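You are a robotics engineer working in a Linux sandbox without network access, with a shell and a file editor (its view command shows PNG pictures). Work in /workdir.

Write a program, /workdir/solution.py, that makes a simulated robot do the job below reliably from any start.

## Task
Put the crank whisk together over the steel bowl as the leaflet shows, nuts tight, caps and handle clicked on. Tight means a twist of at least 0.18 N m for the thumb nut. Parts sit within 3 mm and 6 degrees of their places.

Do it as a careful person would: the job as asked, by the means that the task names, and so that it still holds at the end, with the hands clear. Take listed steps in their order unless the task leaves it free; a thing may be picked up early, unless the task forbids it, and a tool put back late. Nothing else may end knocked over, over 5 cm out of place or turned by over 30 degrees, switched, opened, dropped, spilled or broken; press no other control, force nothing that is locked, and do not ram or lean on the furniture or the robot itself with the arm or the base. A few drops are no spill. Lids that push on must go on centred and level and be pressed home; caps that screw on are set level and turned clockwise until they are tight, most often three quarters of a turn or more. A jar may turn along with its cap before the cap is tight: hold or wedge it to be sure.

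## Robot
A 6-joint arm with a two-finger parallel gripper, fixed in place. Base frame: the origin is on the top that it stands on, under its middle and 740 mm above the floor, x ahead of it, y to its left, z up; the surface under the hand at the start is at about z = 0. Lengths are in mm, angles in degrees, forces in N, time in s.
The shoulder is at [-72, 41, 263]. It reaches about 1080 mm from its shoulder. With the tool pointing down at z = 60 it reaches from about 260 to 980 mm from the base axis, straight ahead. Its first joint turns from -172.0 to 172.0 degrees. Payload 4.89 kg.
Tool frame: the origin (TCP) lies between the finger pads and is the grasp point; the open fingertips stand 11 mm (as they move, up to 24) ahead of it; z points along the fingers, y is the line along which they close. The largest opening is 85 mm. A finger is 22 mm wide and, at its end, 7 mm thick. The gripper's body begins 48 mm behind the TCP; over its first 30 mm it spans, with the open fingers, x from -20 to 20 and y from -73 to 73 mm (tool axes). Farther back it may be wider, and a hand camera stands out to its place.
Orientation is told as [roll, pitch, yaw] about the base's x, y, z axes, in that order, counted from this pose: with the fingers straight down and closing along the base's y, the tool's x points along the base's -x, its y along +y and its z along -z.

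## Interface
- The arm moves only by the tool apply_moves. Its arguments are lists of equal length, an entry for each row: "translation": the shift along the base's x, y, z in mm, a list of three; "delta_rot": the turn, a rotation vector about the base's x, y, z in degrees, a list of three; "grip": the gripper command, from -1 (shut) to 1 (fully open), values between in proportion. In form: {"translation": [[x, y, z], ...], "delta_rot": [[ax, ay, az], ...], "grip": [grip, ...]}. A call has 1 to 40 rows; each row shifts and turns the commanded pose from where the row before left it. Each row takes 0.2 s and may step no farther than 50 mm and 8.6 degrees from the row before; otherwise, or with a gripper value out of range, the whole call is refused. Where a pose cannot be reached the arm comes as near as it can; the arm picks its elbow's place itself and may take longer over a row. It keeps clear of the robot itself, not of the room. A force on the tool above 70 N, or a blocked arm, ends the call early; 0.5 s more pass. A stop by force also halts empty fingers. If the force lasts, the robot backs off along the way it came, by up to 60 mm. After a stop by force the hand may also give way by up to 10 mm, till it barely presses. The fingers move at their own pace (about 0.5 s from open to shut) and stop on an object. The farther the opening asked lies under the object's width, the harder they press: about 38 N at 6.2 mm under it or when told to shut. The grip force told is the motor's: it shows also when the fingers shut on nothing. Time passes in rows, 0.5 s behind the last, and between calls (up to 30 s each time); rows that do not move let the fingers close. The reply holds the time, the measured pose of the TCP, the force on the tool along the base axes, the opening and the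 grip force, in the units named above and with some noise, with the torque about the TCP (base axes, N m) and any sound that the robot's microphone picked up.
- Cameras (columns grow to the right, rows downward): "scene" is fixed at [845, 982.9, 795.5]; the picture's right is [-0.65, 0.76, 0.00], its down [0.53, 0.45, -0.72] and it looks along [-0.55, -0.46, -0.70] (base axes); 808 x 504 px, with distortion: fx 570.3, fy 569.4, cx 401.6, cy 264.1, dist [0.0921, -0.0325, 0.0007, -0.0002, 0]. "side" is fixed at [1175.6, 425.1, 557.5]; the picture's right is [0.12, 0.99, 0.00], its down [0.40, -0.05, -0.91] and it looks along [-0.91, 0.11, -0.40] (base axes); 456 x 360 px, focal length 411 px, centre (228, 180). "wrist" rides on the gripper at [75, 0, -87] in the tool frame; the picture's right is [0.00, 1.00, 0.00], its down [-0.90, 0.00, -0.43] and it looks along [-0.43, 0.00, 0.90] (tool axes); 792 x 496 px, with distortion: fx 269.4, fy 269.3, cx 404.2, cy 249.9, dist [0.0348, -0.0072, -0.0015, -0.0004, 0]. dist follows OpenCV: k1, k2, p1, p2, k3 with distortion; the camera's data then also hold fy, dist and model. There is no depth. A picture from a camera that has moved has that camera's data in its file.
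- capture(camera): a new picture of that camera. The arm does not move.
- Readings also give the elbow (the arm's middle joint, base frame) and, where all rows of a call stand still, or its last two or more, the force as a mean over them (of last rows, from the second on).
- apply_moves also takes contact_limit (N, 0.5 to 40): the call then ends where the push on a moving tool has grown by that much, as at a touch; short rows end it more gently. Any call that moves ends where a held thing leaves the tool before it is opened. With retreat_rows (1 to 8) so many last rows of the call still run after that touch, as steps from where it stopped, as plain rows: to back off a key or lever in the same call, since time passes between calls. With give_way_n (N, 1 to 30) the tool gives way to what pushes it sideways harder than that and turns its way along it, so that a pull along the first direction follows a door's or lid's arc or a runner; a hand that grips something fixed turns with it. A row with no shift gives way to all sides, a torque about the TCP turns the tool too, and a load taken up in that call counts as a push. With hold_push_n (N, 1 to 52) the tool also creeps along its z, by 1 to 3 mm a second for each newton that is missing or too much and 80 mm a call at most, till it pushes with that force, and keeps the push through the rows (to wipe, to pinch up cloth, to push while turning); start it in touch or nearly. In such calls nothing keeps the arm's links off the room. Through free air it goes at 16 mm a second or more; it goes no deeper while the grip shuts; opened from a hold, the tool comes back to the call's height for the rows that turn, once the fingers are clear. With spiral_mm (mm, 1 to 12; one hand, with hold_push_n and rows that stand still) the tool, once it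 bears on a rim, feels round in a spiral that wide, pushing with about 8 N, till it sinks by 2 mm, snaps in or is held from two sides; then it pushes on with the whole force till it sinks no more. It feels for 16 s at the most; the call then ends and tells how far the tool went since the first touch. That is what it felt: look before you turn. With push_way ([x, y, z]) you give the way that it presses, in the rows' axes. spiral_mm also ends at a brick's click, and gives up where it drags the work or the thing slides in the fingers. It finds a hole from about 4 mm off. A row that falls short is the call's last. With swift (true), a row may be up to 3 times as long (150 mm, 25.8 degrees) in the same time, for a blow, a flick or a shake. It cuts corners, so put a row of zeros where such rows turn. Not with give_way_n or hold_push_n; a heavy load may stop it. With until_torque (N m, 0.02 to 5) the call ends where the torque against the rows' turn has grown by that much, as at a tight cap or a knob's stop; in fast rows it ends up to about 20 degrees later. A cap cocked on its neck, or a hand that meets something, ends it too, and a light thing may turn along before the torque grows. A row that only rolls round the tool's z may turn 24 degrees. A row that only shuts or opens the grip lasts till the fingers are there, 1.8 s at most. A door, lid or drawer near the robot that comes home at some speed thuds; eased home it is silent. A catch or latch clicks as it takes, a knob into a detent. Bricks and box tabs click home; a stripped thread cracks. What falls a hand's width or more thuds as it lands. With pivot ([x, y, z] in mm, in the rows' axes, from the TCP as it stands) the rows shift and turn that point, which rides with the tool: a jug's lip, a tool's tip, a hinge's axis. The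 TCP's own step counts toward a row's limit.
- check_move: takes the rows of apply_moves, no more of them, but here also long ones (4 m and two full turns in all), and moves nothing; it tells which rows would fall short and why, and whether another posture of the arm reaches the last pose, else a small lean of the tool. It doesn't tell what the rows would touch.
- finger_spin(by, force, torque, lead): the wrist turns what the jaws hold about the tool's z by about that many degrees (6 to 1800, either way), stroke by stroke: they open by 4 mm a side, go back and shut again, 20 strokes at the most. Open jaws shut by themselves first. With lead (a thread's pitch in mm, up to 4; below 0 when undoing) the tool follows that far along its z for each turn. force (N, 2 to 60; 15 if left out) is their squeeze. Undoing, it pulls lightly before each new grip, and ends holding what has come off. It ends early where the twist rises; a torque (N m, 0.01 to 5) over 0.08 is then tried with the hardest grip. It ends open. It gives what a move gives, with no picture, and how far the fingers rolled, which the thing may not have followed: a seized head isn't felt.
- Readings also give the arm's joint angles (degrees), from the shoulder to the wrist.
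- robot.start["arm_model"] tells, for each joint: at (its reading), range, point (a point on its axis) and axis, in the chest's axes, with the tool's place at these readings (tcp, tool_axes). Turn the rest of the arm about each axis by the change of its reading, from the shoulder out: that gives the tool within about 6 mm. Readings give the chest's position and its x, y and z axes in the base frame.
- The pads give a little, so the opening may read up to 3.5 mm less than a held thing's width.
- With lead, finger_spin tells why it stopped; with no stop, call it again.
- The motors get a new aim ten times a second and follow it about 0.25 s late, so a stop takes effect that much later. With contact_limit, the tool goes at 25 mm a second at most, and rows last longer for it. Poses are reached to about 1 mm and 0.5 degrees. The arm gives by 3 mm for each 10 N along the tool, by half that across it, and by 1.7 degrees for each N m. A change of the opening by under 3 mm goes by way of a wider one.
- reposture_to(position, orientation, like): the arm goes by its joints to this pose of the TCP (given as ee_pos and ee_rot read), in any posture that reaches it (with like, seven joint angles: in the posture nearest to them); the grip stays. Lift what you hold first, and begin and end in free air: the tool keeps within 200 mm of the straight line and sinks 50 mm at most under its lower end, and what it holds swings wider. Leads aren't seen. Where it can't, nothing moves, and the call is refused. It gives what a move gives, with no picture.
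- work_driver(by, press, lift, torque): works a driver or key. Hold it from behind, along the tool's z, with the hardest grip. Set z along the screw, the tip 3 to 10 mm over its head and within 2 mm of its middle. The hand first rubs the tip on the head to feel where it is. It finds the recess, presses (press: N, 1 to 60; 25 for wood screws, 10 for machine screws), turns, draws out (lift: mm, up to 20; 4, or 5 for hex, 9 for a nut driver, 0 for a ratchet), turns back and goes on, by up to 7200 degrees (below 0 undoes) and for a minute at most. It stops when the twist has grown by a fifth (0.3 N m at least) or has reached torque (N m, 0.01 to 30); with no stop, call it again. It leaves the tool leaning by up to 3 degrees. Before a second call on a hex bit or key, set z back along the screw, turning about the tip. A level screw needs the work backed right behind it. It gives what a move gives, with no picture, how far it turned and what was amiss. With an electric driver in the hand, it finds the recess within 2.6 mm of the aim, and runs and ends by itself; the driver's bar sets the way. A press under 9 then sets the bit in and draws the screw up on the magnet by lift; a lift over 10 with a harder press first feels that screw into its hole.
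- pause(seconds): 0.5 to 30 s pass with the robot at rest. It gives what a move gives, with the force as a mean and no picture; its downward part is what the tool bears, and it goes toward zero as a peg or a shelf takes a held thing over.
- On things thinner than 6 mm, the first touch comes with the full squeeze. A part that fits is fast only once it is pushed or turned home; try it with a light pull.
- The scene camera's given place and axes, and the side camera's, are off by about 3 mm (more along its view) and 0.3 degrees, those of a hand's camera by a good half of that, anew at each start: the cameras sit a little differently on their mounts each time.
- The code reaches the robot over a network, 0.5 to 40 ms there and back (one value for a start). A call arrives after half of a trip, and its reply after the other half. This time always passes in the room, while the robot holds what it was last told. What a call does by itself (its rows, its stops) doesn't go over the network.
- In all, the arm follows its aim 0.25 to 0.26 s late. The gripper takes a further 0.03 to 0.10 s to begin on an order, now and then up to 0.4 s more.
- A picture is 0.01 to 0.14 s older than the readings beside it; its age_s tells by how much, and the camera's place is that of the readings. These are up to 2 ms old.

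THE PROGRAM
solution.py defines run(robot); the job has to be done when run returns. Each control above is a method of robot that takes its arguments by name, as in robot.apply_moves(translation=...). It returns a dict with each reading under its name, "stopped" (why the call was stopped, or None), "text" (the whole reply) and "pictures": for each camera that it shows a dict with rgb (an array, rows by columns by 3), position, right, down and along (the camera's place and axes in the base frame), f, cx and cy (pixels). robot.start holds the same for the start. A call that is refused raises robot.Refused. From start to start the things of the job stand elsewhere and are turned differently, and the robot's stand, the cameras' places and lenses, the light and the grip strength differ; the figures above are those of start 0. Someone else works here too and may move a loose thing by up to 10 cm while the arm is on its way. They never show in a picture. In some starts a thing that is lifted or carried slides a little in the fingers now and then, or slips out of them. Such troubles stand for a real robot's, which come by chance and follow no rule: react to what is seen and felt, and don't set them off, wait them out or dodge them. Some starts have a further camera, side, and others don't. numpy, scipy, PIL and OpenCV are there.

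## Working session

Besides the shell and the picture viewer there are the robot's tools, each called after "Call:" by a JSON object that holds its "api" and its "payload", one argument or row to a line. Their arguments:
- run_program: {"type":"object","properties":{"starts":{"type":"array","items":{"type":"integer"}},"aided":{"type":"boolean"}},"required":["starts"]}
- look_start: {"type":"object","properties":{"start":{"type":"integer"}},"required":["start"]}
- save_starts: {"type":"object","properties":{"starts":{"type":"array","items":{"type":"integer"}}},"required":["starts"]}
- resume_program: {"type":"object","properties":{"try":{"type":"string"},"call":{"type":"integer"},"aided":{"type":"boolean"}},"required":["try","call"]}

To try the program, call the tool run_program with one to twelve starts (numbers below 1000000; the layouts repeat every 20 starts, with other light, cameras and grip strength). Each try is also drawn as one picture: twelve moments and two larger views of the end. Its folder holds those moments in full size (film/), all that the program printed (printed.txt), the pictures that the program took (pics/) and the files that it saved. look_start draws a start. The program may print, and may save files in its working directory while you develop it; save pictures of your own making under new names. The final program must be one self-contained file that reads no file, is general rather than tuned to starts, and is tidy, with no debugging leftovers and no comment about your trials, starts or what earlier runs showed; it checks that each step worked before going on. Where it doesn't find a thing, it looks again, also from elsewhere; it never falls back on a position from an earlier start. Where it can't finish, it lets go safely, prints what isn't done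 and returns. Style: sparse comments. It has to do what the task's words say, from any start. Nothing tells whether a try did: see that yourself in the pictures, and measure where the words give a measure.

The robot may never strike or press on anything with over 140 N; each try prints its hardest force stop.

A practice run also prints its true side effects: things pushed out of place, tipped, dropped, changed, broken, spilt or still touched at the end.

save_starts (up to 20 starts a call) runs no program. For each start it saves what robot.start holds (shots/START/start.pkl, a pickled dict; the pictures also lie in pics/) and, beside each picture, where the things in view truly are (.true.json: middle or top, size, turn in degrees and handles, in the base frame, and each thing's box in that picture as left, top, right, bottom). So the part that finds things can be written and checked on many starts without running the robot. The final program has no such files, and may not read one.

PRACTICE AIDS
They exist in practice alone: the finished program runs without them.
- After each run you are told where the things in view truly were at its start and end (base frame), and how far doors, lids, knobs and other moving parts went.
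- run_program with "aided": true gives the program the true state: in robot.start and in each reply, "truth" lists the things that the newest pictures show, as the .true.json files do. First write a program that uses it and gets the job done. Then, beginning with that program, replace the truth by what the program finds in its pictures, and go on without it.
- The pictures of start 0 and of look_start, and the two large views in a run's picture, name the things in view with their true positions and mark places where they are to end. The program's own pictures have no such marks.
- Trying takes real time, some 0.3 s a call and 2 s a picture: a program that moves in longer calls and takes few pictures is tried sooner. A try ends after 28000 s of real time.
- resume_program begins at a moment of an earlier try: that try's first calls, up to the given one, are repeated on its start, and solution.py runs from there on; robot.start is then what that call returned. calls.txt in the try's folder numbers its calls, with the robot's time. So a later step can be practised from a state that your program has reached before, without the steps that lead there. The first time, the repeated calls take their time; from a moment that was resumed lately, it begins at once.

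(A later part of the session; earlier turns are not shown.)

```bash
cd /workdir && cat src/c_vision.py src/d_finding.py
```

```text
# ---------------------------------------------------------------- pictures

class View:
    """A picture with its camera; a hand camera's place follows from the tool's pose and the mount."""

    def __init__(self, picture, tool=None, width=0.0, mount=None):
        self.rgb = np.ascontiguousarray(picture["rgb"])
        self.focal = np.array([picture["f"], picture.get("fy", picture["f"])])
        self.centre = np.array([picture["cx"], picture["cy"]])
        self.dist = np.array(picture.get("dist", np.zeros(5)), float)
        self.fixed = Pose(picture["position"], np.c_[picture["right"], picture["down"], picture["along"]])
        self.tool, self.mount, self.width, self.labels = tool, mount, width, None

    @property
    def hand(self):
        return [] if self.tool is None else [solid.moved(self.tool) for solid in finger_solids(self.width) + knuckle_solids(self.width)]

    @property
    def camera(self):
        return self.fixed if self.tool is None else self.tool @ self.mount

    def project(self, points, camera=None):
        c = (camera or self.camera).into(points)
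        x, y = (np.clip(c[..., i] / np.maximum(c[..., 2], 1e-3), -1.9, 1.9) for i in (0, 1))
        k1, k2, p1, p2 = self.dist[:4]
        r2 = x * x + y * y
        gain = 1 + k1 * r2 + k2 * r2 * r2
        return self.centre + self.focal * np.stack([x * gain + 2 * p1 * x * y + p2 * (r2 + 2 * x * x),
                                                    y * gain + p1 * (r2 + 2 * y * y) + 2 * p2 * x * y], -1)

    def rays(self, pixels):
        pixels = np.asarray(pixels, float)
        plain = cv2.undistortPoints(((pixels - self.centre) / self.focal).reshape(-1, 1, 2), np.eye(3), self.dist)
        return unit(np.c_[plain[:, 0], np.ones(len(plain))] @ self.camera.R.T).reshape(*pixels.shape[:-1], 3)

    def at_height(self, pixels, z):
        rays, eye = self.rays(pixels), self.camera.p
        return eye + rays * ((z - eye[2]) / np.minimum(rays[..., 2], -1e-3))[..., None]

    def shows(self, points, solids=(), border=3):
        uv = self.project(points)
        inside = ((uv > border) & (uv < np.array(self.rgb.shape[1::-1]) - 1 - border)).all(-1)
        return inside & ~hidden_by([*self.hand, *solids], points, self.camera.p)

    def contrast(self):
        """Brightness and two stretched colour differences."""
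        mix = np.array([[0.3, 0.5, 0.2], [1.0, -1.0, 0.0], [0.3, 0.3, -0.6]], np.float32)
        return cv2.transform(self.rgb.astype(np.float32), mix)


def sample(image, pixels):
    grid = np.asarray(pixels, np.float32).reshape(-1, 2)
    padded = np.pad(grid, ((0, -len(grid) % 512), (0, 0))).reshape(-1, 512, 2)
    if not len(grid):
        return np.zeros((*np.shape(pixels)[:-1], *image.shape[2:]), np.float32)
    values = cv2.remap(image, padded, None, cv2.INTER_LINEAR, borderMode=cv2.BORDER_REPLICATE)
    return values.reshape(-1, *image.shape[2:])[:len(grid)].reshape(*np.shape(pixels)[:-1], *image.shape[2:])


class Trace:
    """A shape's outline in one view, with the picture's edge strength across each of its samples."""
    STEP = 0.5

    def __init__(self, view, shape, pose, solids, reach, creases=False):
        place, tangent, out = shape.outline(pose.into(view.camera.p), creases)
        own = [solid.moved(pose) for solid in shape.cover]
        seen = view.shows(pose.out(place + 0.8 * out), [*own, *solids])
        self.view, self.place, self.share = view, place[seen], seen.mean() if len(seen) else 0.0
        points = pose.out(self.place)
        self.pixel = view.project(points)
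        ahead = unit(view.project(points + 0.1 * tangent[seen] @ pose.R.T) - self.pixel)
        normal = ahead[:, ::-1] * [1, -1]
        outward = view.project(points + 0.1 * out[seen] @ pose.R.T) - self.pixel
        self.normal = normal * np.where((normal * outward).sum(1) < 0, -1, 1)[:, None]
        self.offsets = np.arange(-reach - 1, reach + 1.01, self.STEP)
        across = self.pixel[:, None] + self.offsets[:, None] * self.normal[:, None]
        image = view.contrast()
        profile = sum(sample(image, across + s * ahead[:, None]) for s in (-1, 0, 1)) / 3
        self.strength = norm(ndimage.gaussian_filter1d(profile, 1.3, axis=1, order=1, mode="nearest")) / self.STEP

    def shift(self, pose, camera=None):
        """How far the samples lie outside their first places, in pixels, at another pose."""
        return ((self.view.project(pose.out(self.place), camera) - self.pixel) * self.normal).sum(-1)

    def slopes(self, pose, ways):
        return 20 * np.array([self.shift(pose.nudged(0.05 * way)) for way in ways]).T

    def score(self, shifts):
        index = np.clip(np.rint((shifts - self.offsets[0]) / self.STEP).astype(int), 0, len(self.offsets) - 1)
        s = self.strength[np.arange(len(self.place)), index]
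        return (s / (s + 8)).sum(-1)

    def nearest_edges(self, spread):
        """The offset of the likeliest edge at each sample, and its weight."""
        s = self.strength
        peak = (s[:, 1:-1] >= s[:, :-2]) & (s[:, 1:-1] > s[:, 2:])
        worth = peak * np.sqrt(s[:, 1:-1]) * np.exp(-0.5 * (self.offsets[1:-1] / spread) ** 2)
        rows, best = np.arange(len(s)), worth.argmax(1) + 1
        a, b, c = s[rows, best - 1], s[rows, best], s[rows, best + 1]
        fine = np.clip(0.5 * (a - c) / np.minimum(a - 2 * b + c, -1e-6), -1, 1)
        return self.offsets[best] + fine * self.STEP, peak.any(1) * b ** 2 / (b ** 2 + 16)


def robust_step(jacobian, offsets, weights, scale, prior, gone=0.0):
    step = np.zeros(jacobian.shape[1])
    for width in (4 * scale, 2 * scale, scale, scale):
        w = weights / (1 + ((offsets - jacobian @ step) / width) ** 2) ** 2
        step = np.linalg.solve(jacobian.T @ (w[:, None] * jacobian) + np.diag(prior), jacobian.T @ (w * offsets) - prior * gone)
    return step


SLIDE = np.eye(6)[:2]
SLIDE_TURN = np.eye(6)[[0, 1, 5]]
SHIFT = np.eye(6)[:3]
FREE = np.eye(6)


def slides(*directions):
    return np.c_[np.array(directions), np.zeros((len(directions), 3))]


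def swings(*axes):
    return np.roll(slides(*axes), 3, axis=1)


def fit(shape, pose, views, ways, solids=(), search=0.0, creases=False, doubt=10.0):
    """Moves a shape along the given twists, by about doubt at most, till its outline lies on the pictures' edges.

    Returns the pose and the share of the outline that is matched."""
    def traces(reach):
        found = [Trace(view, shape, pose, solids, reach, creases) for view in views]
        found = [trace for trace in found if len(trace.place)]
        return found, [trace.slopes(pose, ways) for trace in found]

    if search:
        nearest = min(norm(view.camera.p - pose.p) for view in views)
        pitch = nearest / views[0].focal[0]
        found, slopes = traces(np.ceil(1.5 * search / pitch) + 2)
        steps = np.linspace(-search, search, 2 * int(min(np.ceil(search / pitch), 16)) + 1)
        grid = np.array(list(itertools.product(steps, steps)))
        grid = grid[norm(grid) <= search + 1e-6]
        if found:
            worth = sum(trace.score(grid @ slope[:, :2].T) for trace, slope in zip(found, slopes))
            pose = pose.nudged(grid[worth.argmax()] @ ways[:2])
    matched, gone = 0.0, np.zeros(len(ways))
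    for spread in (3.0, 2.0, 1.2, 1.0):
        found, slopes = traces(np.ceil(2 * spread))
        if sum(len(trace.place) for trace in found) < 12:
            return pose, 0.0
        offsets, weights = np.hstack([trace.nearest_edges(spread) for trace in found])
        jacobian = np.c_[np.vstack(slopes), np.ones(len(offsets))]
        prior = len(offsets) * np.r_[0.006 / np.square(doubt) * np.ones(len(ways)), 0.02]
        step = robust_step(jacobian, offsets, weights, 0.5 * spread, prior, np.r_[gone, 0])
        pose, gone = pose.nudged(step[:-1] @ ways), gone + step[:-1]
        matched = np.mean(weights * (np.abs(offsets - jacobian @ step) < 0.8))
    return pose, matched


def calibrate(mount, views, things):
    """Finds how the hand camera sits on the tool from several views of upright things; changes mount and their poses."""
    for spread in (4.0, 3.0, 2.0, 1.2, 1.0, 1.0):
        blocks, edges = [], []
        for index, thing in enumerate(things):
            others = [solid for other in things if other is not thing for solid in other.cover]
            for trace in (Trace(view, thing.shape, thing.pose, others, np.ceil(2 * spread)) for view in views):
                if len(trace.place):
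                    block = np.zeros((len(trace.place), 6 + 4 * len(things)))
                    block[:, :6] = 20 * np.array([trace.shift(thing.pose, trace.view.tool @ mount.nudged(0.05 * way)) for way in FREE]).T
                    block[:, 6 + 4 * index:10 + 4 * index] = np.c_[trace.slopes(thing.pose, SLIDE_TURN), np.ones(len(block))]
                    blocks.append(block)
                    edges.append(trace.nearest_edges(spread))
        step = robust_step(np.vstack(blocks), *np.hstack(edges), 0.5 * spread, np.r_[0.1, 0.1, 0.1, 5, 5, 5, [0.02, 0.02, 0.02, 5] * len(things)])
        better = mount.nudged(step[:6])
        mount.p, mount.R = better.p, better.R
        for thing, own in zip(things, step[6:].reshape(-1, 4)):
            thing.pose = thing.pose.nudged(own[:3] @ SLIDE_TURN)


# ---------------------------------------------------------------- finding things by their colours

UNSEEN, WOOD, BEECH, TEAL, BLUE, RED, ORANGE, YELLOW, PALE, DARK, OTHER = range(11)


def tints(rgb):
    r, g, b = np.log(cv2.GaussianBlur(rgb.astype(np.float32), (0, 0), 0.6) + 6).transpose(2, 0, 1)
    return np.dstack([r - g, b - g, g])


def table_tint(views, middle):
    """The table's colour as this camera renders it."""
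    points = middle + sheet_of((-300, 300), (-300, 300), 0, 13)
    seen = np.vstack([sample(tints(view.rgb), view.project(points[view.shows(points)])) for view in views])
    warmth = seen[:, 0] - seen[:, 1]
    return np.median(seen[warmth >= np.percentile(warmth, 45)], axis=0) * np.float32([1, 1, 0])


def label_colours(view, tint):
    """Gives each pixel of the view a colour name, judged against the table's colour and brightness."""
    a, b, light = (tints(view.rgb) - tint).transpose(2, 0, 1)
    wood = (np.abs(a) < 0.055) & (np.abs(b + 0.01) < 0.09)

    def spread(image):
        small = cv2.resize(image.astype(np.float32), None, fx=0.125, fy=0.125, interpolation=cv2.INTER_AREA)
        return cv2.GaussianBlur(small, (0, 0), 4) + 0.02 * cv2.GaussianBlur(small, (0, 0), 25)

    shade = light - cv2.resize((spread(light * wood) + 1e-5 * np.median(light)) / (spread(wood) + 1e-5), light.shape[::-1])
    tests = {BLUE: (b > 0.48) & (a < -0.25), TEAL: a < -0.45, RED: (a > 0.6) & (b > -0.12), ORANGE: a > 0.32, YELLOW: b < -0.42,
             DARK: (shade < -0.5) & (b > 0.06), PALE: (b > 0.09) & (a < -0.04), BEECH: (a > 0.065) & (b < -0.06), WOOD: wood}
    view.labels = np.select(list(tests.values()), list(tests), OTHER).astype(np.uint8)
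    height, width = light.shape
    pixels = np.dstack(np.meshgrid(np.arange(1.5, width, 4), np.arange(1.5, height, 4)))
    hand = hidden_by(view.hand, view.camera.p + 400 * view.rays(pixels), view.camera.p).astype(np.uint8)
    view.labels[cv2.resize(cv2.dilate(hand, np.ones((3, 3))), (width, height)) > 0] = UNSEEN
    return view


def sheet_of(x, y, z, gap):
    return np.array([[u, v, z] for u in np.linspace(*x, int(np.ptp(x) / gap) + 2) for v in np.linspace(*y, int(np.ptp(y) / gap) + 2)])


def frame_of(x, y, z):
    points = sheet_of((-x, x), (-y, y), z, 30)
    return points[(np.abs(points[:, :2]) > [x - 1, y - 1]).any(1)]


def hoops(*sizes):
    return np.vstack([radius * circle(int(np.clip(radius, 3, 16))) + z * Z for radius, z in sizes])


def spins(step, period=360):
    return [upright(ZERO, yaw) for yaw in np.arange(0, period, step)]


def whisk_height(tilt):
    """How high the flange of a whisk is whose wires rest on the table."""
    return 81.5 * np.cos(np.radians(tilt)) + 17.5


def whisk_rests():
    return [upright(112 * Z)] + [along(whisk_height(tilt) * Z, turn(tilt * heading(yaw)) @ Z)
                                 for tilt, step in ((85, 9), (80, 12), (55, 24), (18, 45)) for yaw in range(0, 360, step)]


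class Looks:
    """A thing's colours, points in it that show them, points round it that do not, and the ways it may rest."""

    def __init__(self, colours, inner, outer, rests=(Pose(),), stride=1):
        self.colours = tuple(float(colours.get(label, 0)) for label in range(OTHER + 1))
        self.inner, self.outer, self.rests, self.stride = np.vstack(inner), np.vstack(outer), rests, stride


GREY, BLACK, PRINT = {PALE: 1, DARK: 1}, {DARK: 1, PALE: 0.3}, {label: 1 for label in range(TEAL, OTHER + 1)}
LOOKS = {
    "stand": Looks({TEAL: 1}, [frame_of(147, 62, 18)], [frame_of(166, 81, 18)], spins(3, 180), 2),
    "rack": Looks({BEECH: 1}, [frame_of(117, 27, 108), frame_of(117, 33, 6)], [frame_of(135, 44, 108), frame_of(135, 51, 6)],
                  spins(4, 180), 2),
    "bowl": Looks(GREY, [hoops((92, 102), (50, 102), (60, 30))], [hoops((108, 102), (115, 102), (95, 0))], stride=2),
    "bridge": Looks({PALE: 1}, [frame_of(140, 24, 12), sheet_of((-15, 15), (38, 78), 12, 18)],
                    [frame_of(157, 39, 12), sheet_of((-42, 42), (-8, 8), 6, 90), sheet_of((-30, 30), (55, 75), 12, 70)],
                    spins(4), 2),
    "leaflet": Looks(PRINT, [SHEET.out(frame_of(204, 70, 0) + 76 * Y)], [SHEET.out(frame_of(222, 70, 0) + 76 * Y)[[*range(6), *range(-6, 0)]],
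                                                                         np.outer(np.linspace(-200, 200, 15), X) - 10 * Y],
                     [upright(ZERO, side + yaw) for side in range(0, 360, 90) for yaw in (-4, -2, 0, 2, 4)], 2),
    "funnel": Looks({ORANGE: 1, RED: 0.7}, [hoops((23, 60), (22, 54), (12, 42))], [hoops((36, 60), (36, 54))], [Pose(84 * Z)]),
    "ring": Looks({RED: 1}, [hoops((50, 6))], [hoops((34, 6), (66, 6))]),
    "crank": Looks({RED: 1}, [hoops((22, 6)), [[0, 0, 24]], sheet_of((16, 52), (-3, 3), 42, 8)],
                   [hoops((37, 6)), sheet_of((36, 56), (-14, 14), 42, 30)], spins(10)),
    "whisk": Looks({PALE: 1, DARK: 0.8}, [hoops((21, 2), (10, -8), (3, -60), (6, -78)), np.outer([*range(8, 30, 5), *range(-50, -15, 3)], Z)],
                   [radius * circle(8) + z * Z for radius, z in ((26, 32), (38, 0), (26, -36), (30, -76))], whisk_rests()),
    "spacer": Looks(BLACK, [hoops((7, 6), (7, 18), (7, 36))], [hoops((18, 18), (18, 36))]),
    "nut": Looks({PALE: 1, DARK: 0.5}, [hoops((11, 12), (10, 6))], [hoops((21, 12))]),
    "gear": Looks({YELLOW: 1}, [hoops((10, 6), (7, 12))], [hoops((21, 6))]),
    "cap": Looks(BLACK, [hoops((4.5, 6), (4.5, 12))], [hoops((14, 12))]),
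    "handle": Looks({BEECH: 1}, [hoops((7, 6), (7, 18), (7, 30))], [hoops((18, 18), (18, 30))]),
    "blue cap": Looks({BLUE: 1}, [hoops((6, 6), (6, 12))], [hoops((17, 12))]),
}


def likeness(thing, views, solids):
    """The share of a thing's inner points that show its colours, or None if it is out of sight."""
    looks = LOOKS[thing.kind]
    points = thing.pose.out(looks.inner)
    pixels = [view.project(points[view.shows(points, solids)]).round().astype(int) for view in views]
    shown = np.concatenate([view.labels[uv[:, 1], uv[:, 0]] for view, uv in zip(views, pixels)])
    shown = shown[shown != UNSEEN]
    return np.mean(np.array(looks.colours)[shown] > 0) if len(shown) >= 0.4 * len(points) else None


def apart(thing, obstacles):
    """Whether a thing can be where it seems to be, with these obstacles round it."""
    points = thing.pose.out(LOOKS[thing.kind].inner)
    return obstacles.gap(points.mean(0)[None]) > 1 and (thing.kind != "whisk" or thing.pose.tilt < 8 or obstacles.gap(points) > -4)


def silhouette(view, solids):
    mask = np.zeros(view.labels.shape, np.uint8)
    for solid in solids:
        points = solid.skin(max(solid.half[:2].max() / 2, 5))
        points = points[view.camera.into(points)[:, 2] > 20]
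        if len(points) > 2:
            cv2.fillConvexPoly(mask, cv2.convexHull(view.project(points).round().astype(np.int32)), 1)
    return cv2.dilate(mask, np.ones((5, 5))) > 0


class Search:
    """Gathers the colours of several views on level slices of the space over a rectangle of the table."""
    PITCH, LAYER, MARGIN = 3.0, 6, 96

    def __init__(self, views, frame, half, known=()):
        self.views, self.labels = views, [view.labels.copy() for view in views]
        self.size = 8 * np.ceil(np.array(half) / self.PITCH / 4).astype(int)
        self.frame = frame @ Pose(np.r_[-(self.size - 1) / 2 * self.PITCH, 0])
        self.known, self.slices, self.sums = [], {}, {}
        for view, labels in zip(views, self.labels):
            labels[silhouette(view, [MOUNT_PLATE, BASE_COLUMN]) & (labels != WOOD) & (labels != RED)] = UNSEEN
        for thing in known:
            self.explain(thing)

    def explain(self, thing):
        """Takes the pixels that a known thing accounts for out of the evidence."""
        own = (np.array(LOOKS[thing.kind].colours) > 0) | (np.arange(OTHER + 1) == OTHER)
        for view, labels in zip(self.views, self.labels):
            mask = silhouette(view, thing.solids)
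            labels[mask] *= ~own[labels[mask]]
        self.known.append(thing)
        self.sums = {}

    def evidence(self, colours, layer):
        """For each cell of a slice: the least and the most that the views leave for the share of these colours."""
        if layer not in self.slices:
            x, y = np.meshgrid(*[np.arange(1.5, count, 4) * self.PITCH for count in self.size])
            points = self.frame.out(np.dstack([x, y, np.full(x.shape, layer * self.LAYER)]))
            self.slices[layer] = [np.float32([*view.project(points).transpose(2, 0, 1), view.focal[0] / norm(points - view.camera.p)])
                                  for view in self.views]
        if (colours, layer) not in self.sums:
            tables = np.pad(np.float32([colours, np.arange(OTHER + 1) > 0]), ((0, 0), (0, 255 - OTHER)))
            total = np.zeros((2, *self.size[::-1]), np.float32)
            for coarse, labels in zip(self.slices[layer], self.labels):
                u, v, weight = (cv2.resize(layer_map, tuple(self.size)) for layer_map in coarse)
                shown = cv2.remap(labels, u, v, cv2.INTER_NEAREST)
                total += [weight * cv2.LUT(shown, table) for table in tables]
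            self.sums[colours, layer] = [np.pad((total[0] + 0.08 * doubt) / (total[1] + 0.08), self.MARGIN, constant_values=doubt)
                                         for doubt in (0.0, 0.5)]
        return self.sums[colours, layer]

    def mean(self, looks, points, which):
        cells = np.rint(points[points[:, 2] > -3] / [self.PITCH, self.PITCH, self.LAYER]).astype(int) + [self.MARGIN, self.MARGIN, 0]
        return sum(self.evidence(looks.colours, k)[which][j:j + self.size[1]:looks.stride, i:i + self.size[0]:looks.stride]
                   for i, j, k in cells) / len(cells)

    def candidates(self, kind, least=0.2, most=5):
        """The places that look most like this kind of thing, best first."""
        looks = LOOKS[kind]
        scores = np.array([self.mean(looks, rest.out(looks.inner), 0) - self.mean(looks, rest.out(looks.outer), 1) for rest in looks.rests])
        taken, found = Obstacles([solid for thing in self.known for solid in thing.cover]), []
        reach = int(max(norm(looks.inner[:, :2]).max(), 15) / self.PITCH / looks.stride) + 1
        for _ in range(8 * most):
            k, j, i = np.unravel_index(scores.argmax(), scores.shape)
            if scores[k, j, i] < least or len(found) == most:
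                break
            thing = Thing(kind, self.frame @ looks.rests[k].shifted(self.PITCH * looks.stride * np.array([i, j, 0])), scores[k, j, i])
            if apart(thing, taken):
                found.append(thing)
            similar = [rest.axis @ looks.rests[k].axis > 0.85 for rest in looks.rests]
            scores[similar, max(j - reach, 0):j + reach + 1, max(i - reach, 0):i + reach + 1] = 0
        return found

    def wood(self, layer):
        share = self.evidence(tuple(float(label == WOOD) for label in range(OTHER + 1)), layer)[0]
        return share[self.MARGIN:-self.MARGIN, self.MARGIN:-self.MARGIN]

    def cluttered(self):
        """Whether something is there that no known thing accounts for."""
        share = self.evidence(tuple(float(label > WOOD) for label in range(OTHER + 1)), 1)[0]
        return cv2.erode(share, np.ones((4, 4))).max() > 0.75

    def doubtful(self):
        """Places that are not seen to be bare table."""
        cells = np.argwhere(cv2.blur(self.wood(1), (3, 3))[12:-12, 12:-12] < 0.5)[:, ::-1] + 12
        cells = np.unique(cells // 8, axis=0) * 8 + 3.5
        return self.frame.out(np.c_[cells * self.PITCH, np.full(len(cells), 10)])

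    def table(self):
        """The middle and the half sizes of the table top."""
        mask = cv2.morphologyEx((self.wood(0) > 0.55).astype(np.uint8), cv2.MORPH_OPEN, np.ones((9, 9)))
        _, patches, stats, _ = cv2.connectedComponentsWithStats(cv2.dilate(mask, np.ones((51, 51))))
        cells = np.argwhere(mask & (patches == 1 + stats[1:, cv2.CC_STAT_AREA].argmax()))[:, ::-1]
        middle, size, angle = cv2.minAreaRect(np.float32(cells * self.PITCH))
        return self.frame @ upright([*middle, 0], angle), np.array(size) / 2
```

```bash
cd /workdir && cat src/e_arm.py src/f_room.py src/g_scene.py
```

```text
# ---------------------------------------------------------------- the arm

SHOULDER = np.array([60.0, 0.0, 263.0])
UPPER_ARM, FOREARM, WRIST_ASIDE, WRIST_AHEAD, HAND_LENGTH = 425.0, 392.0, 134.0, 100.0, 242.0
JOINT_RANGE = np.array([[-168, 168], [-90, 110], [12, 161], [-60, 268], [18, 162], [-171, 171]])
MOUNT_PLATE = box((-115, 160), (-215, 135), (0, 100))
BASE_COLUMN = rod(78, 100, 335, SHOULDER[0])
POLE = rod(35, 100, 1200, -85, -170)


def posture(tool):
    """The joint angles for a pose of the tool, elbow up, or None if it is out of range."""
    wrist = tool.p - HAND_LENGTH * tool.axis - SHOULDER
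    if np.hypot(*wrist[:2]) < WRIST_ASIDE + 15:
        return None
    swing = bearing(wrist) - np.degrees(np.arcsin(WRIST_ASIDE / np.hypot(*wrist[:2])))
    out, left = heading(swing), heading(swing + 90)
    ahead = unit(cross(tool.axis, left))
    x, z = (wrist - WRIST_AHEAD * ahead) @ np.c_[out, Z]
    bend = np.arccos(np.clip((x * x + z * z - UPPER_ARM ** 2 - FOREARM ** 2) / (2 * UPPER_ARM * FOREARM), -1, 1))
    lift = np.arctan2(x, z) - np.arctan2(FOREARM * np.sin(bend), UPPER_ARM + FOREARM * np.cos(bend))
    q = np.degrees([np.radians(swing), lift, bend, lift + bend - np.arctan2(-ahead[2], ahead @ out), np.arccos(tool.axis @ left),
                    np.arctan2(tool.R[:, 0] @ cross(ahead, tool.axis), -tool.R[:, 0] @ ahead)])
    return q if ((q >= JOINT_RANGE[:, 0]) & (q <= JOINT_RANGE[:, 1])).all() else None


def skeleton(q):
    """The tool's pose at these joint angles, and balls (x, y, z, radius) along the upper arm, forearm and wrist."""
    out, left = heading(q[0]), heading(q[0] + 90)
    pitch = q[1] + q[2] - q[3]
    upper, fore, ahead, down = (out * np.sin(a) + Z * np.cos(a) for a in np.radians([q[1], q[1] + q[2], pitch + 90, pitch + 180]))
    elbow = SHOULDER + UPPER_ARM * upper
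    end = elbow + FOREARM * fore
    wrist = end + WRIST_ASIDE * left + WRIST_AHEAD * ahead
    axis = left * np.cos(np.radians(q[4])) + down * np.sin(np.radians(q[4]))
    x = turn(q[5] * axis) @ -ahead

    def balls(a, b, count, radius):
        return np.append(a, radius) + np.outer(np.arange(count) / (count - 1), np.append(b - a, 0))

    return (Pose(wrist + HAND_LENGTH * axis, np.c_[x, cross(axis, x), axis]),
            balls(SHOULDER + 138 * left, elbow + 138 * left, 9, 58), balls(elbow + 7 * left, end + 7 * left, 10, 50),
            np.vstack([balls(end - 10 * left, end + WRIST_ASIDE * left, 4, 50), balls(wrist - 115 * ahead, wrist, 4, 48),
                       balls(wrist - 20 * axis, wrist + 90 * axis, 4, 46)]))


def joint_path(*postures):
    path = []
    for a, b in zip(postures, postures[1:]):
        count = int(np.abs((b - a) * [2, 2, 1.5, 1, 1, 0.7]).max() / 7) + 1
        path += list(np.linspace(a, b, count + 1)[1:])
    return path


def line(a, b, gap=15.0):
    count = int(max(norm(b.p - a.p) / gap, norm(turn_vector(b.R @ a.R.T)) / 8)) + 1
    return [a.toward(b, (i + 1) / count) for i in range(count)]


class Arm:
    """Turns poses into rows and keeps track of the commanded pose."""

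    def __init__(self, robot):
        self.robot, self.reply = robot, robot.start
        self.aim, self.opening, self.heard = self.tool, self.width, ""

    @property
    def tool(self):
        return Pose(self.reply["ee_pos"], Rotation.from_euler("xyz", self.reply["ee_rot"], degrees=True).as_matrix() @ DOWN)

    pose = tool

    @property
    def width(self):
        return float(np.clip(self.reply["grip_width"], 0, 85))

    def rows(self, poses):
        """The rows through these poses, rounded as the robot takes them, and where they end."""
        shifts, turns, at = [], [], self.aim
        for pose in poses:
            shifts.append((pose.p - at.p).round(1))
            turns.append(turn_vector(pose.R @ at.R.T).round(2))
            at = at.nudged(np.r_[shifts[-1], turns[-1]])
        grip = float(np.clip(self.opening / 42.5 - 1, -1, 1))
        return dict(translation=np.array(shifts).tolist(), delta_rot=np.array(turns).tolist(), grip=[grip] * len(poses)), at

    def take(self, reply, aim=None):
        self.reply = reply
        self.heard += reply["text"]
        note(reply)  #D
        self.aim = self.tool if aim is None or reply["stopped"] or norm(aim.p - self.tool.p) > 12 else aim
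        return reply

    def send(self, poses, **options):
        rows, end = self.rows(poses)
        return self.take(self.robot.apply_moves(**rows, **options), None if "hold_push_n" in options else end)

    def reaches(self, poses):
        picks = np.unique(np.linspace(0, len(poses) - 1, 40).round().astype(int))
        try:
            return not self.robot.check_move(**self.rows([poses[i] for i in picks])[0]).get("would fall short")
        except self.robot.Refused:
            return True

    def follow(self, poses, step=36.0, **options):
        """Goes through the poses, easing in and out, at step mm a row."""
        poses = [self.aim, *poses]
        marks = np.cumsum([0] + [max(norm(b.p - a.p) / step, norm(turn_vector(b.R @ a.R.T)) / 8, 1e-6)
                                 for a, b in zip(poses, poses[1:])])
        count = int(np.ceil(marks[-1])) + (2 if step > 6 else 0)
        pace = np.minimum(np.minimum(np.arange(count) + 0.5, count - np.arange(count) - 0.5) / 2, 1) if step > 6 else np.ones(count)
        places = np.minimum(np.interp(np.cumsum(pace) / pace.sum() * marks[-1], marks, np.arange(len(poses))), len(poses) - 1.000001)
        rows = [poses[int(place)].toward(poses[int(place) + 1], place % 1) for place in places]
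        for first in range(0, count, 40):
            batch = rows[first:first + 40]
            stopped = self.send(batch, **options)["stopped"]
            if stopped or norm(self.tool.p - batch[-1].p) > 12 or angle_between(self.tool.axis, batch[-1].axis) > 3:
                raise Trouble(f"the arm stopped on its way ({stopped or 'it fell short'})")

    def feel(self, goal, limit, step=4.0):
        """Goes straight to a pose unless something is in the way; tells whether it got there."""
        return not self.send(line(self.aim, goal, step)[:40], contact_limit=limit)["stopped"] and norm(self.tool.p - goal.p) < 5

    def settle(self, goal, within=0.5):
        """Corrects the pose till the measured one is over the goal."""
        for attempt in range(12):
            error = self.tool.p - goal.p
            if norm(error[:2]) < within and abs(error[2]) < 2 * within + 0.3 and norm(turn_vector(self.tool.R @ goal.R.T)) < 0.25:
                return
            drift = self.tool.p - self.aim.p
            self.aim = Pose(self.aim.p + np.where(np.abs(drift) > 1.3, 0.8, 0.35) * drift, self.tool.R)
            self.follow([goal.shifted(0.2 * heading(137 * attempt))], step=3)

    def grip(self, opening):
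        self.opening = opening
        return self.send([self.aim])

    def press(self, force, rows=5, **options):
        return self.send([self.aim] * rows, hold_push_n=force, push_way=[0, 0, -1], **options)

    def ease(self):
        """Takes the push off the tool."""
        self.follow([self.aim.shifted(0.25 * np.clip(self.reply["force"][2], 0.5, 50) * Z)], step=2)
        self.aim = self.tool


# ---------------------------------------------------------------- keeping clear

def with_margin(gap, margin):
    """A gap less its margin, most of which may be given up where there is no other way."""
    return max(gap - margin, gap / margin - 0.25) if gap > 0 else gap - margin


class Clearance:
    """Tells how far the arm, the hand and its load stay from the table, the robot and the given solids."""
    BODY, POST = Obstacles([BASE_COLUMN, POLE]), Obstacles([POLE])

    def __init__(self, solids, width, load=None):
        self.obstacles = Obstacles([MOUNT_PLATE, *solids])
        self.fingers, self.hand = hand_skin(round(width))
        self.load = load

    def of_hand(self, tool):
        fingers, hand = tool.out(self.fingers), tool.out(self.hand)
        if fingers[:, 2].min() < 0.7:
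            return -1.0
        gap = min(self.obstacles.gap(fingers) - 1, with_margin(self.obstacles.gap(hand), 4), hand[:, 2].min() - 4)
        if self.load is not None:
            load = tool.out(self.load)
            gap = min(gap, self.obstacles.gap(load) - 2, load[:, 2].min() - 2)
        return gap

    def of_arm(self, q):
        tool, upper, fore, wrist = skeleton(q)
        balls = np.vstack([upper[2:], fore, wrist])
        hand = np.vstack([tool.out(self.hand[::5]), *([] if self.load is None else [tool.out(self.load[::5])])])
        outer = np.vstack([np.c_[hand, np.zeros(len(hand))], wrist])
        inner = np.vstack([upper, fore[:5]])
        own = (norm(outer[:, None, :3] - inner[:, :3]) - outer[:, None, 3] - inner[:, 3]).min()
        return min(with_margin(self.obstacles.gap(balls[:, :3], balls[:, 3]), 8), (balls[:, 2] - balls[:, 3]).min() - 8, own,
                   self.BODY.gap(outer[:, :3], outer[:, 3]), self.POST.gap(balls[3:, :3], balls[3:, 3]))

    def strain(self, poses):
        """How tight a short way is; infinite where it is blocked or out of reach."""
        total, last = 0.0, None
        for tool in poses:
            q = posture(tool)
            if q is None or (last is not None and np.abs(q - last).max() > 45):
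                return np.inf
            gap, last = min(self.of_hand(tool), self.of_arm(q)), q
            if gap < 0:
                return np.inf
            total += 12 / (gap + 1) + 4 / (np.abs(q[:, None] - JOINT_RANGE).min() + 3)
        return total / len(poses)

    def route(self, start, goal):
        """Poses from start to goal: by the joints, over raised places where that keeps clearer."""
        first, last = posture(start), posture(goal)
        if first is None or last is None:
            return None
        best, best_cost = None, np.inf
        for height in (None, 200, 270, 340, 420):
            stops = [first, last] if height is None else [first, *self.raised(start, height), *self.raised(goal, height)[::-1], last]
            path = joint_path(*stops)
            cost, poses = float(len(path)), []
            for q in path:
                if cost >= best_cost:
                    break
                poses.append(skeleton(q)[0])
                gap = min(self.of_hand(poses[-1]), self.of_arm(q))
                lowest = poses[-1].out(self.fingers if self.load is None else self.load)[:, 2].min()
                cost += np.inf if gap < 0 else 1.5 * max(0.0, 28 - gap) + 0.05 * max(0.0, 165 - lowest)
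            if cost < best_cost:
                best, best_cost = poses, cost
        return best

    @staticmethod
    def raised(tool, height):
        """Postures that take the tool up to height and into easy reach."""
        offset = flat(tool.p - SHOULDER)
        easy = flat(SHOULDER) + unit(offset) * np.clip(norm(offset), 420, 780) + max(height, tool.p[2]) * Z
        stops = [posture(tool.shifted(min(max(height - tool.p[2], 0), 70) * Z)), posture(Pose(easy, tool.R))]
        return [q for q in stops if q is not None]


# ---------------------------------------------------------------- knowing the table

LARGE = ("stand", "rack", "bowl", "bridge", "leaflet")
STOCK = [*LARGE, "funnel", "ring", "crank", "blue cap", "handle", *2 * ["gear", "whisk", "spacer", "nut", "cap"]]


class Scene:
    """Where the things are, and the looking that keeps this true."""

    def __init__(self, robot, arm):
        self.robot, self.arm = robot, arm
        self.lens = View(robot.start["pictures"]["wrist"], arm.tool, 85.0)
        self.mount = self.lens.mount = arm.tool.inverse() @ self.lens.fixed
        self.things, self.walls, self.tint, self.table, self.half = [], [], None, None, None
        self.held = None

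    def all(self, kind):
        return [thing for thing in self.things if thing.kind == kind]

    def solids(self, *without):
        return self.walls + [solid for thing in self.things if thing not in (self.held, *without) for solid in thing.solids]

    def cover(self, *without):
        return [MOUNT_PLATE, *[solid for thing in self.things if thing not in without for solid in thing.cover]]

    def picture(self):
        view = View(self.robot.capture(camera="wrist")["pictures"]["wrist"], self.arm.tool, self.arm.width, self.mount)
        keep(view, self)  #D
        return view if self.tint is None else label_colours(view, self.tint)

    def clearance(self):
        if self.held is None:
            return Clearance(self.solids(), self.arm.opening)
        return Clearance(self.solids(), self.arm.width, self.held.seat.out(skin_of(self.held.kind)))

    def travel(self, goal):
        """Takes the hand to a pose; tells whether there was a way."""
        path = self.clearance().route(self.arm.aim, goal)
        if path is None or not self.arm.reaches(path):
            return False
        self.arm.follow(path, 36.0 if self.held is None else 26.0)
        return True

    def vantage(self, point, yaw, lean, distance):
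        tool = tool_pose(ZERO, yaw, lean)
        camera = tool @ self.mount
        return tool.shifted(point - camera.p - distance * (turn(10 * camera.R[:, 0]) @ camera.axis))

    def inspect(self, points, centres, distance, most):
        """Pictures that between them show the points from near by and from different sides."""
        options = [self.vantage(centre, yaw, lean, distance) for centre in centres for yaw in range(0, 360, 45) for lean in (0, 25)]
        options = [tool for tool in options if posture(tool) is not None]
        cover, sights, worth = self.cover(), [], []
        for tool in options:
            self.lens.tool = tool
            offset = points - self.lens.camera.p
            sights.append(unit(offset))
            worth.append(self.lens.shows(points, cover, 25) * np.minimum(distance / norm(offset), 1) ** 2)
        sights, worth, views = np.array(sights), np.array(worth), []
        self.arm.opening = 85 if self.held is None else self.arm.opening
        clearance = self.clearance()
        while len(views) < most and worth.any():
            now = posture(self.arm.aim)
            trips = [0 if now is None else np.abs(posture(tool) - now).max() for tool in options]
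            best = np.argmax(worth.sum(1) / (1 + np.array(trips) / 600))
            if clearance.strain([options[best]]) < 1.2 and self.travel(options[best]):
                views.append(self.picture())
                worth *= 1 - worth[best] * (0.4 + 0.6 * np.exp(((sights * sights[best]).sum(-1) - 1) / 0.1))
            worth[best] = 0
        return views

    def overview(self):
        """High pictures round the place that the scene camera looks at."""
        camera = View(self.robot.start["pictures"]["scene"]).camera
        middle = camera.p - camera.axis * camera.p[2] / camera.axis[2]
        offset = flat(middle - SHOULDER)
        over = flat(SHOULDER) + unit(offset) * np.clip(norm(offset), 480, 620) + 420 * Z
        self.arm.opening = 85
        self.arm.follow([self.arm.aim.shifted(max(420 - self.arm.aim.p[2], 0) * Z)])
        views = [self.picture() for yaw in (-135, -45, 45, 135) if self.travel(tool_pose(over, bearing(offset) + yaw, 5))]
        if not views:
            raise Trouble("no way to a place to look from")
        self.tint = table_tint(views, middle)
        views = [label_colours(view, self.tint) for view in views]
        for name in {"scene", "side"} & set(self.robot.start["pictures"]):
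            view = View(self.robot.capture(camera=name)["pictures"][name])
            views.append(label_colours(view, table_tint([view], middle)))
        self.table, self.half = Search(views, Pose(middle), (950, 950)).table()
        return views

    def raise_walls(self):
        """The room's walls stand at the table's edges behind the leaflet and behind the bowl."""
        self.walls = []
        for thing in self.all("leaflet") + self.all("bowl"):
            place = self.table.into(thing.pose.p)[:2]
            axis = np.argmin(self.half - np.abs(place)) if not self.walls else 1 - axis
            spans = [(-1500, 1500), (-1500, 1500), (-100, 1500)]
            spans[axis] = sorted(np.sign(place[axis]) * (self.half[axis] + np.array([-30, 300])))
            self.walls.append(box(*spans).moved(self.table))

    def survey(self):
        views = self.overview()
        self.identify(Search(views, self.table, self.half), LARGE)
        if self.missing(LARGE):
            views += self.inspect_all(views, [])
            self.identify(Search(views, self.table, self.half, self.things), LARGE)
        if self.missing(("stand", "bowl", "bridge")):
            raise Trouble(f"not found: {', '.join(self.missing(LARGE))}")
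        self.raise_walls()
        views += self.inspect_all(views, self.things)
        for attempt in range(3):
            bridge = self.loose("bridge")[0]
            close = self.inspect(bridge.pose.out(frame_of(60, 29, 12)), [bridge.pose.out(12 * Z)], 205, 4)
            if self.refine(bridge, close[-1:], 10) > 0.25:
                break
            self.seek(bridge)
        close = [view for view in close if (likeness(bridge, [view], self.cover(bridge)) or 0) > 0.7]
        self.refine(bridge, close)
        calibrate(self.mount, [view for view in views[::2] + close if view.tool], [bridge, *self.all("stand")])
        log("mount", self.mount.p)  #D
        for thing in self.things:
            if thing is not bridge:
                self.refine(thing, views + close, 12)
        self.identify(Search(views + close, self.table, self.half, self.things))

    def inspect_all(self, views, known):
        """Closer pictures of every place that the given views do not show to be bare."""
        points = Search(views, self.table, self.half, known).doubtful()
        points = points[Obstacles([MOUNT_PLATE, *self.solids()]).distances(points).min(0) > 8]
        unknown = box((-1500, 1500), (-1500, 1500), (0, 150))
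        self.walls.append(unknown)
        try:
            return self.inspect(points, np.unique(np.round(points / [130, 130, 10]), axis=0) * [130, 130, 10], 350, 8)
        finally:
            self.walls.remove(unknown)

    def missing(self, kinds=STOCK):
        return [kind for kind in dict.fromkeys(kinds) if len(self.all(kind)) < STOCK.count(kind)]

    def refine(self, thing, views, search=0.0, doubt=10.0):
        """Fits a thing that rests on the table to the nearest views; returns the share of its outline that is matched."""
        middle = thing.pose.out(LOOKS[thing.kind].inner)
        cover = self.cover(thing)
        views = [view for view in views if view.shows(middle, cover).mean() > 0.3]
        views = sorted(views, key=lambda view: norm(view.camera.p - thing.pose.p) / view.focal[0] * (1 if view.tool else 3))[:5]
        if not views or not len(thing.shape.edges):
            return 0.0
        ways = SLIDE_TURN if len(LOOKS[thing.kind].rests) > 1 and thing.pose.tilt < 5 or thing.pose.tilt > 60 else SLIDE
        if thing.kind == "whisk":
            ways = np.r_[SHIFT, swings(*thing.pose.R.T[:2])] if len(views) > 2 else ways if thing.pose.tilt > 60 else SLIDE
        pose, matched = fit(thing.shape, thing.pose, views, ways, cover, search, doubt=doubt)
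        if matched > 0.25:
            thing.pose = pose
        return matched

    def best_match(self, search, kind):
        """The likeliest thing of a kind, fitted to the pictures, and how sure it is."""
        best, surest = None, 0.0
        for thing in search.candidates(kind, most=10 if kind == "whisk" else 4):
            matched = 0.6 if kind == "leaflet" else self.refine(thing, search.views, 12 if kind in LARGE else 6)
            sure = thing.score + (2 * matched - 0.5 if kind == "whisk" else max(matched, 0.5 * (kind in LARGE)))
            log("  candidate", kind, thing.pose.p, thing.score, matched)  #D
            if sure > surest:
                best, surest = thing, sure
            if sure > 1.1:
                break
        return best, surest

    def identify(self, search, kinds=STOCK):
        """Adds the missing things that the search shows, the plainest first."""
        for bar in (1.1, 0.75):
            for kind in self.missing(kinds):
                while self.missing([kind]):
                    thing, sure = self.best_match(search, kind)
                    if sure < bar:
                        break
                    self.things.append(thing)
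                    search.explain(thing)

    def forget_moved(self, views, middle, span):
        """Drops the loose things near a place that the views no longer show there."""
        near = [thing for thing in self.things if thing.host is None and thing.kind not in ("leaflet", "stand")
                and thing is not self.held and norm(flat(thing.pose.p - middle)) < span]
        shares = [likeness(thing, views, self.cover(thing)) for thing in near]
        gone = [thing for thing, share in zip(near, shares) if share is not None and share < 0.55]
        log("  gone", [(thing.kind, share) for thing, share in zip(near, shares) if share is not None and share < 0.7])  #D
        self.things = [thing for thing in self.things if thing not in gone]
        return gone

    def refresh(self, middle, span=170.0):
        """Looks anew at the things round a place."""
        middle = flat(middle) + 10 * Z
        views = self.inspect(middle + sheet_of((-span, span), (-span, span), 0, 40), middle + 70 * circle(4), 330, 3)
        if views:
            self.forget_moved(views, middle, span)
            for thing in self.things:
                if thing.host is None and norm(flat(thing.pose.p - middle)) < span:
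                    self.refine(thing, views, 6)
            self.identify(Search(views, Pose(flat(middle)), (span + 50, span + 50), self.things))
        return views

    def seek(self, thing):
        """Looks for a thing that is not where it was."""
        self.things.remove(thing)
        self.refresh(thing.pose.p, 130 + norm(LOOKS[thing.kind].inner[:, :2]).max())

    def loose(self, kind):
        """The parts of this kind that are not built in yet; looks all over the table if none is known."""
        for attempt in range(3):
            found = [thing for thing in self.all(kind) if thing.host is None]
            if found:
                return found
            views = self.overview()
            self.forget_moved(views, self.table.p, np.inf)
            views += self.inspect_all(views, self.things)
            self.identify(Search(views, self.table, self.half, self.things))
        raise Trouble(f"the {kind} is not to be found")
```

```bash
cd /workdir && cat src/h_plans.py
```

```text
# ---------------------------------------------------------------- choosing grasps

HOVER, MAKESHIFT = 65.0, 12.0
# A grip gives the tool in the part's axes; one that costs MAKESHIFT or more is only good for moving the part aside.
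Grip = collections.namedtuple("Grip", "tool width opening cost")
Plan = collections.namedtuple("Plan", "thing grip spin back lift cost")
LEANS = (0, 8, -8, 15, -15, 22, -22, 30, -30, 45, -45)


def grips_at(tool, width, cost):
    """A wide grip, and one for tight places."""
    return [Grip(tool, width, width + 18, cost), Grip(tool, width, width + 10, cost + 2)]


def pinch(width, floor, lean, yaw=0.0, centre=ZERO, cost=0.0):
    """Grips with the pads' lowest corner at the height floor of the part."""
    tool, sine = tool_pose(ZERO, yaw, lean), np.sin(np.radians(lean))
    tips = centre + (floor + 11 * abs(sine)) * Z + 12 * sine * heading(yaw)
    return grips_at(tool.shifted(tips - tip_ahead(width) * tool.axis), width, cost + abs(lean) / 12 + (lean > 0) * lean / 60)


def rolled(grip, roll):
    """The same grip from a hand that leans sideways."""
    tips = Pose(grip.tool.out(tip_ahead(grip.width) * Z))
    tool = tips @ Pose(ZERO, turn(roll * heading(bearing(grip.tool.R[:, 1]) + 90))) @ tips.inverse() @ grip.tool
    lowest = tool.out(hand_skin(round(grip.opening))[0])[:, 2].min()
    return grip._replace(tool=tool.shifted(max(1.5 - lowest, 0) * Z), cost=grip.cost + MAKESHIFT + abs(roll) / 4)


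def small_grips(width, floor, top_width, top_floor):
    plain = [grip for lean in LEANS for grip in pinch(width, floor, lean)]
    high = [grip for lean in LEANS for grip in pinch(top_width, top_floor, lean, cost=MAKESHIFT)]
    return plain + high + [rolled(grip, roll) for grip in plain + high if grip.opening < grip.width + 11 for roll in (-20, -10, 10, 20)]


def whisk_grips():
    def across(z, lean, width, beyond, cost):
        tool = tool_pose(z * Z, 0, lean)
        return grips_at(tool.shifted((beyond - tip_ahead(width)) * tool.axis), width, MAKESHIFT + cost + abs(abs(lean) - 90) / 20)

    slants = (0, 15, -15, 30, -30, 45, -45, 60, -60, 75, -75, 90, 110, 130)
    return ([grip for lean in slants for grip in pinch(9, 5.5 + max(lean - 90, 0) * 0.45, lean, cost=-abs(lean) / 20)]
            + [grip for lean in slants[:9] for grip in pinch(7, 17, lean, cost=6)]
            + [grip for lean in (45, 60, 75, 90, 105, 120, 135) for side in (-1, 1) for grip in across(-31, side * lean, 7, 9, 0)]
            + [grip for lean in range(-120, 121, 15) for grip in across(1, lean, 50, 8, 3)]
            + [grip for lean in (45, 60, 75, 90, 105, 120, 135) for side in (-1, 1) for grip in across(-79, side * lean, 33, 8, 8)])


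def rim_grip(lean, side):
    tool = Pose([98.5, 0, 103], turn(12 * Y) @ tool_pose(ZERO, 90 * side, lean).R)
    return Grip(tool, 2, 38, abs(lean) / 8)


def all_grips(kind):
    if kind == "ring":
        return [grip for lean in LEANS for yaw in (90, -90) for grip in pinch(12, 6, lean, yaw, 50 * X)]
    if kind == "bowl":
        return [rim_grip(lean, side) for lean in LEANS[:9] for side in (-1, 1)]
    if kind == "bridge":
        holes = [tool_pose(27 * Z, yaw) for yaw in (90, -90)]
        return ([Grip(tool, 41.5, 62, 0) for tool in holes]
                + [grip for lean in LEANS[:9] for yaw in range(0, 360, 45)
                   for grip in pinch(8, 30, lean, yaw, cost=5 if yaw % 180 == 90 else MAKESHIFT)])
    if kind == "crank":
        return ([grip for lean in LEANS for yaw in (0, 180) for grip in pinch(21.5, 16, lean, yaw)]
                + [grip for lean in LEANS for yaw in (45, 135, 225, 315) for grip in pinch(55, 2.5, lean, yaw, cost=MAKESHIFT)]
                + [grip for lean in LEANS for yaw in range(0, 360, 30) for grip in pinch(6, 48, lean, yaw, CRANK_ARM * X, 2 * MAKESHIFT)])
    if kind == "funnel":
        return [grip for lean in LEANS for grip in pinch(58, 48, lean)]
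    if kind == "whisk":
        return whisk_grips()
    return small_grips(*{"spacer": (22, 19, 22, 29), "nut": (28, 4.5, 28, 9), "gear": (27, 2.5, 18, 11), "cap": (16, 2.5, 16, 6),
                         "handle": (22.5, 14, 23, 23), "blue cap": (21, 2.5, 21, 7)}[kind])


HOLLOW = ("ring", "bowl", "bridge")


def symmetries(kind):
    return [Pose()] if kind in ("bridge", "crank") else spins(10)


@functools.lru_cache(maxsize=None)
def grips_of(kind):
    """The grips in which the hand keeps off the part itself, the best first."""
    own = Obstacles(SHAPES[kind].solids)

    def clear(grip):
        fingers, hand = (grip.tool.out(points) for points in hand_skin(round(grip.opening)))
        return kind in HOLLOW or min(own.gap(fingers), own.gap(hand)) > 0.3

    return sorted(filter(clear, all_grips(kind)), key=lambda grip: grip.cost)


def easiest_way_in(clearance, tool, thing=None):
    """The strain of the best straight way for the open hand to a pose at a thing, and where that way begins."""
    if clearance.strain([tool]) == np.inf:
        return np.inf, HOVER * Z
    y = tool.R[:, 1]
    ways = [-tool.axis, unit(Z - y[2] * y)]
    if thing is not None and thing.kind not in HOLLOW:
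        own = Obstacles(thing.solids)
        ways += [way for way in (turn(angle * y) @ ways[1] for angle in (25, -25, 50, -50, 75, -75))]
        ways = ways[:1] + [way for way in ways[1:] if all(own.gap(tool.shifted(step * way).out(points)) > 0.3 for step in (6, 15, 30)
                                                          for points in (clearance.fingers, clearance.hand))]
    best = np.inf, HOVER * ways[0]
    for rank, way in enumerate(ways):
        if best[0] > 0.3 * rank + 1:
            strain = 0.3 * rank + clearance.strain([tool.shifted(share * HOVER * way) for share in (1, 0.6, 0.3, 0.1, 0)])
            best = min(best, (strain, HOVER * way), key=lambda item: item[0])
    return best


def hangs(thing):
    return thing.pose.p[2] > 80 and thing.pose.tilt < 9


class Lifts:
    """Ways to take a thing out from among its neighbours without catching them, each a list of shifts."""
    WAYS = [[70 * Z]] + [[reach * heading(angle) + up * Z, reach * heading(angle) + 70 * Z]
                         for reach, up in ((14, 12), (25, 4), (45, 4), (80, 4)) for angle in range(0, 360, 30)]

    def __init__(self, thing, others):
        self.points = thing.pose.out(skin_of(thing.kind))
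        hangs = thing.pose.p[2] > 80 and thing.pose.tilt < 9
        self.ways = [[(125 if thing.kind == "whisk" else 70) * Z]] if hangs else self.WAYS
        self.around = Obstacles([solid for other in others for solid in other.solids
                                 if not hangs and Obstacles([solid]).gap(self.points) > -9])
        self.least, self.verdicts = min(self.around.gap(self.points), 1.5) - 1.2, {}

    def __iter__(self):
        for index, shifts in enumerate(self.ways):
            if index not in self.verdicts:
                steps = np.vstack([np.linspace(a, b, int(norm(b - a) / 4) + 2)[1:] for a, b in zip([ZERO, *shifts], shifts)])
                self.verdicts[index] = all(self.around.gap(self.points + step) > self.least for step in steps)
            if self.verdicts[index]:
                yield shifts


def passing(tool, shifts):
    return [tool.shifted(a + share * (b - a)) for a, b in zip([ZERO, *shifts], shifts) for share in (0.25, 0.5, 0.75, 1)]


def ranked(clearance, poses, grasp, slant=0.0):
    """The poses of a part at which the hand has room for this grasp, each with its strain, the easiest first."""
    found = []
    for pose in poses:
        tool = pose @ grasp
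        strain = clearance.strain([tool]) if tool.axis[2] < -0.05 else np.inf
        if strain < np.inf:
            found.append((strain + abs(posture(tool)[5]) / 300 + slant * abs(tool.R[2, 1]), pose))
    return sorted(found, key=lambda item: item[0])


def placings(scene, thing, grasp, opening, seats, entry, turning, most):
    """The poses of the part at which it can be set down and let go, each with its strain, the easiest first."""
    clearance, found = Clearance(scene.solids(thing), opening), []
    for strain, pose in ranked(clearance, [seat @ spin for seat in seats for spin in symmetries(thing.kind)], grasp, 3):
        tool = pose @ grasp
        strain += clearance.strain([tool.shifted(rise * Z) for rise in (entry + 40, entry / 2 + 10, 8)])
        if strain < np.inf and turning:
            strain += clearance.strain([pose @ upright(ZERO, angle) @ grasp for angle in np.linspace(-turning, turning, 7)])
        if strain < np.inf:
            strain += easiest_way_in(clearance, tool)[0]
        if strain < np.inf:
            found.append((strain / 2, pose))
        if len(found) == most:
            break
    return sorted(found, key=lambda item: item[0])


def choose(scene, thing, grips, seats, entry=0.0, turning=0.0, barred=(), without=()):
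    """The best way to take a thing with one of the grips so that it can be set on one of the seats, or None."""
    others = [other for other in scene.things if other not in (thing, *without)]
    solids, cover, ways_up, best = scene.solids(thing, *without), scene.cover(thing, *without), Lifts(thing, others), None
    for grip in grips:
        if not any(ways_up) or best and grip.cost + 1.5 >= best.cost:
            break
        opened, shut, takes = Clearance(solids, grip.opening), Clearance(solids, grip.width), []
        for strain, pose in ranked(opened, [thing.pose @ spin for spin in symmetries(thing.kind)], grip.tool, 3 * (thing.kind != "bowl")):
            tool = pose @ grip.tool
            if any(alike(tool, other) for other in barred):
                continue
            way_in, back = easiest_way_in(opened, tool, thing)
            lift = way_in < np.inf and next((shifts for shifts in ways_up if shut.strain(passing(tool, shifts)) < np.inf), None)
            if lift:
                blind = hidden_by(cover, thing.pose.out(LOOKS[thing.kind].inner), (tool.shifted(back) @ scene.mount).p).mean()
                takes.append((grip.cost + 0.7 * (strain + way_in) + 3 * blind + len(lift) - 1, thing.pose.inverse() @ pose, back, lift))
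            if len(takes) == 4:
                break
        if takes:
            cost, spin, back, lift = min(takes, key=lambda take: take[0])
            if not best or cost < best.cost:
                places = placings(scene, thing, grip.tool, grip.width + 10, seats, entry, turning, 2)
                if places:
                    best = cheapest([best, Plan(thing, grip, spin, back, lift, cost + 0.5 * places[0][0])])
    return best


def cheapest(plans):
    return min(filter(None, plans), key=lambda plan: plan.cost, default=None)


def alike(a, b):
    return norm(a.p - b.p) < 25 and norm(turn_vector(a.R @ b.R.T)) < 20


def free_spots(scene, thing):
    """Poses on bare table, in easy reach, for setting a thing down."""
    points = scene.table.out(sheet_of(*[(90 - half, half - 90) for half in scene.half], 15, 35))
    room = Obstacles([MOUNT_PLATE, *scene.solids(thing)]).distances(points).min(0)
    radius = norm(flat(points - SHOULDER))
    worth = np.minimum(room, 130) - 0.5 * np.maximum(np.abs(radius - 580) - 130, 0) - 0.03 * norm(points - thing.pose.p)
    spots = []
    for _ in range(2):
        best = flat(points[worth.argmax()])
        worth[norm(flat(points) - best) < 90] = -np.inf
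        inward = bearing(SHOULDER - best)
        if thing.kind == "whisk":
            axes = [turn(85 * heading(inward + 90 + yaw)) @ Z for yaw in (0, 60, -60)]
            spots += [along(best + 30 * flat(axis) + whisk_height(85) * Z, axis) for axis in axes]
        else:
            spots += [upright(best, inward + yaw) for yaw in (range(0, 360, 45) if thing.kind in ("crank", "bridge") else [0])]
    return spots
```

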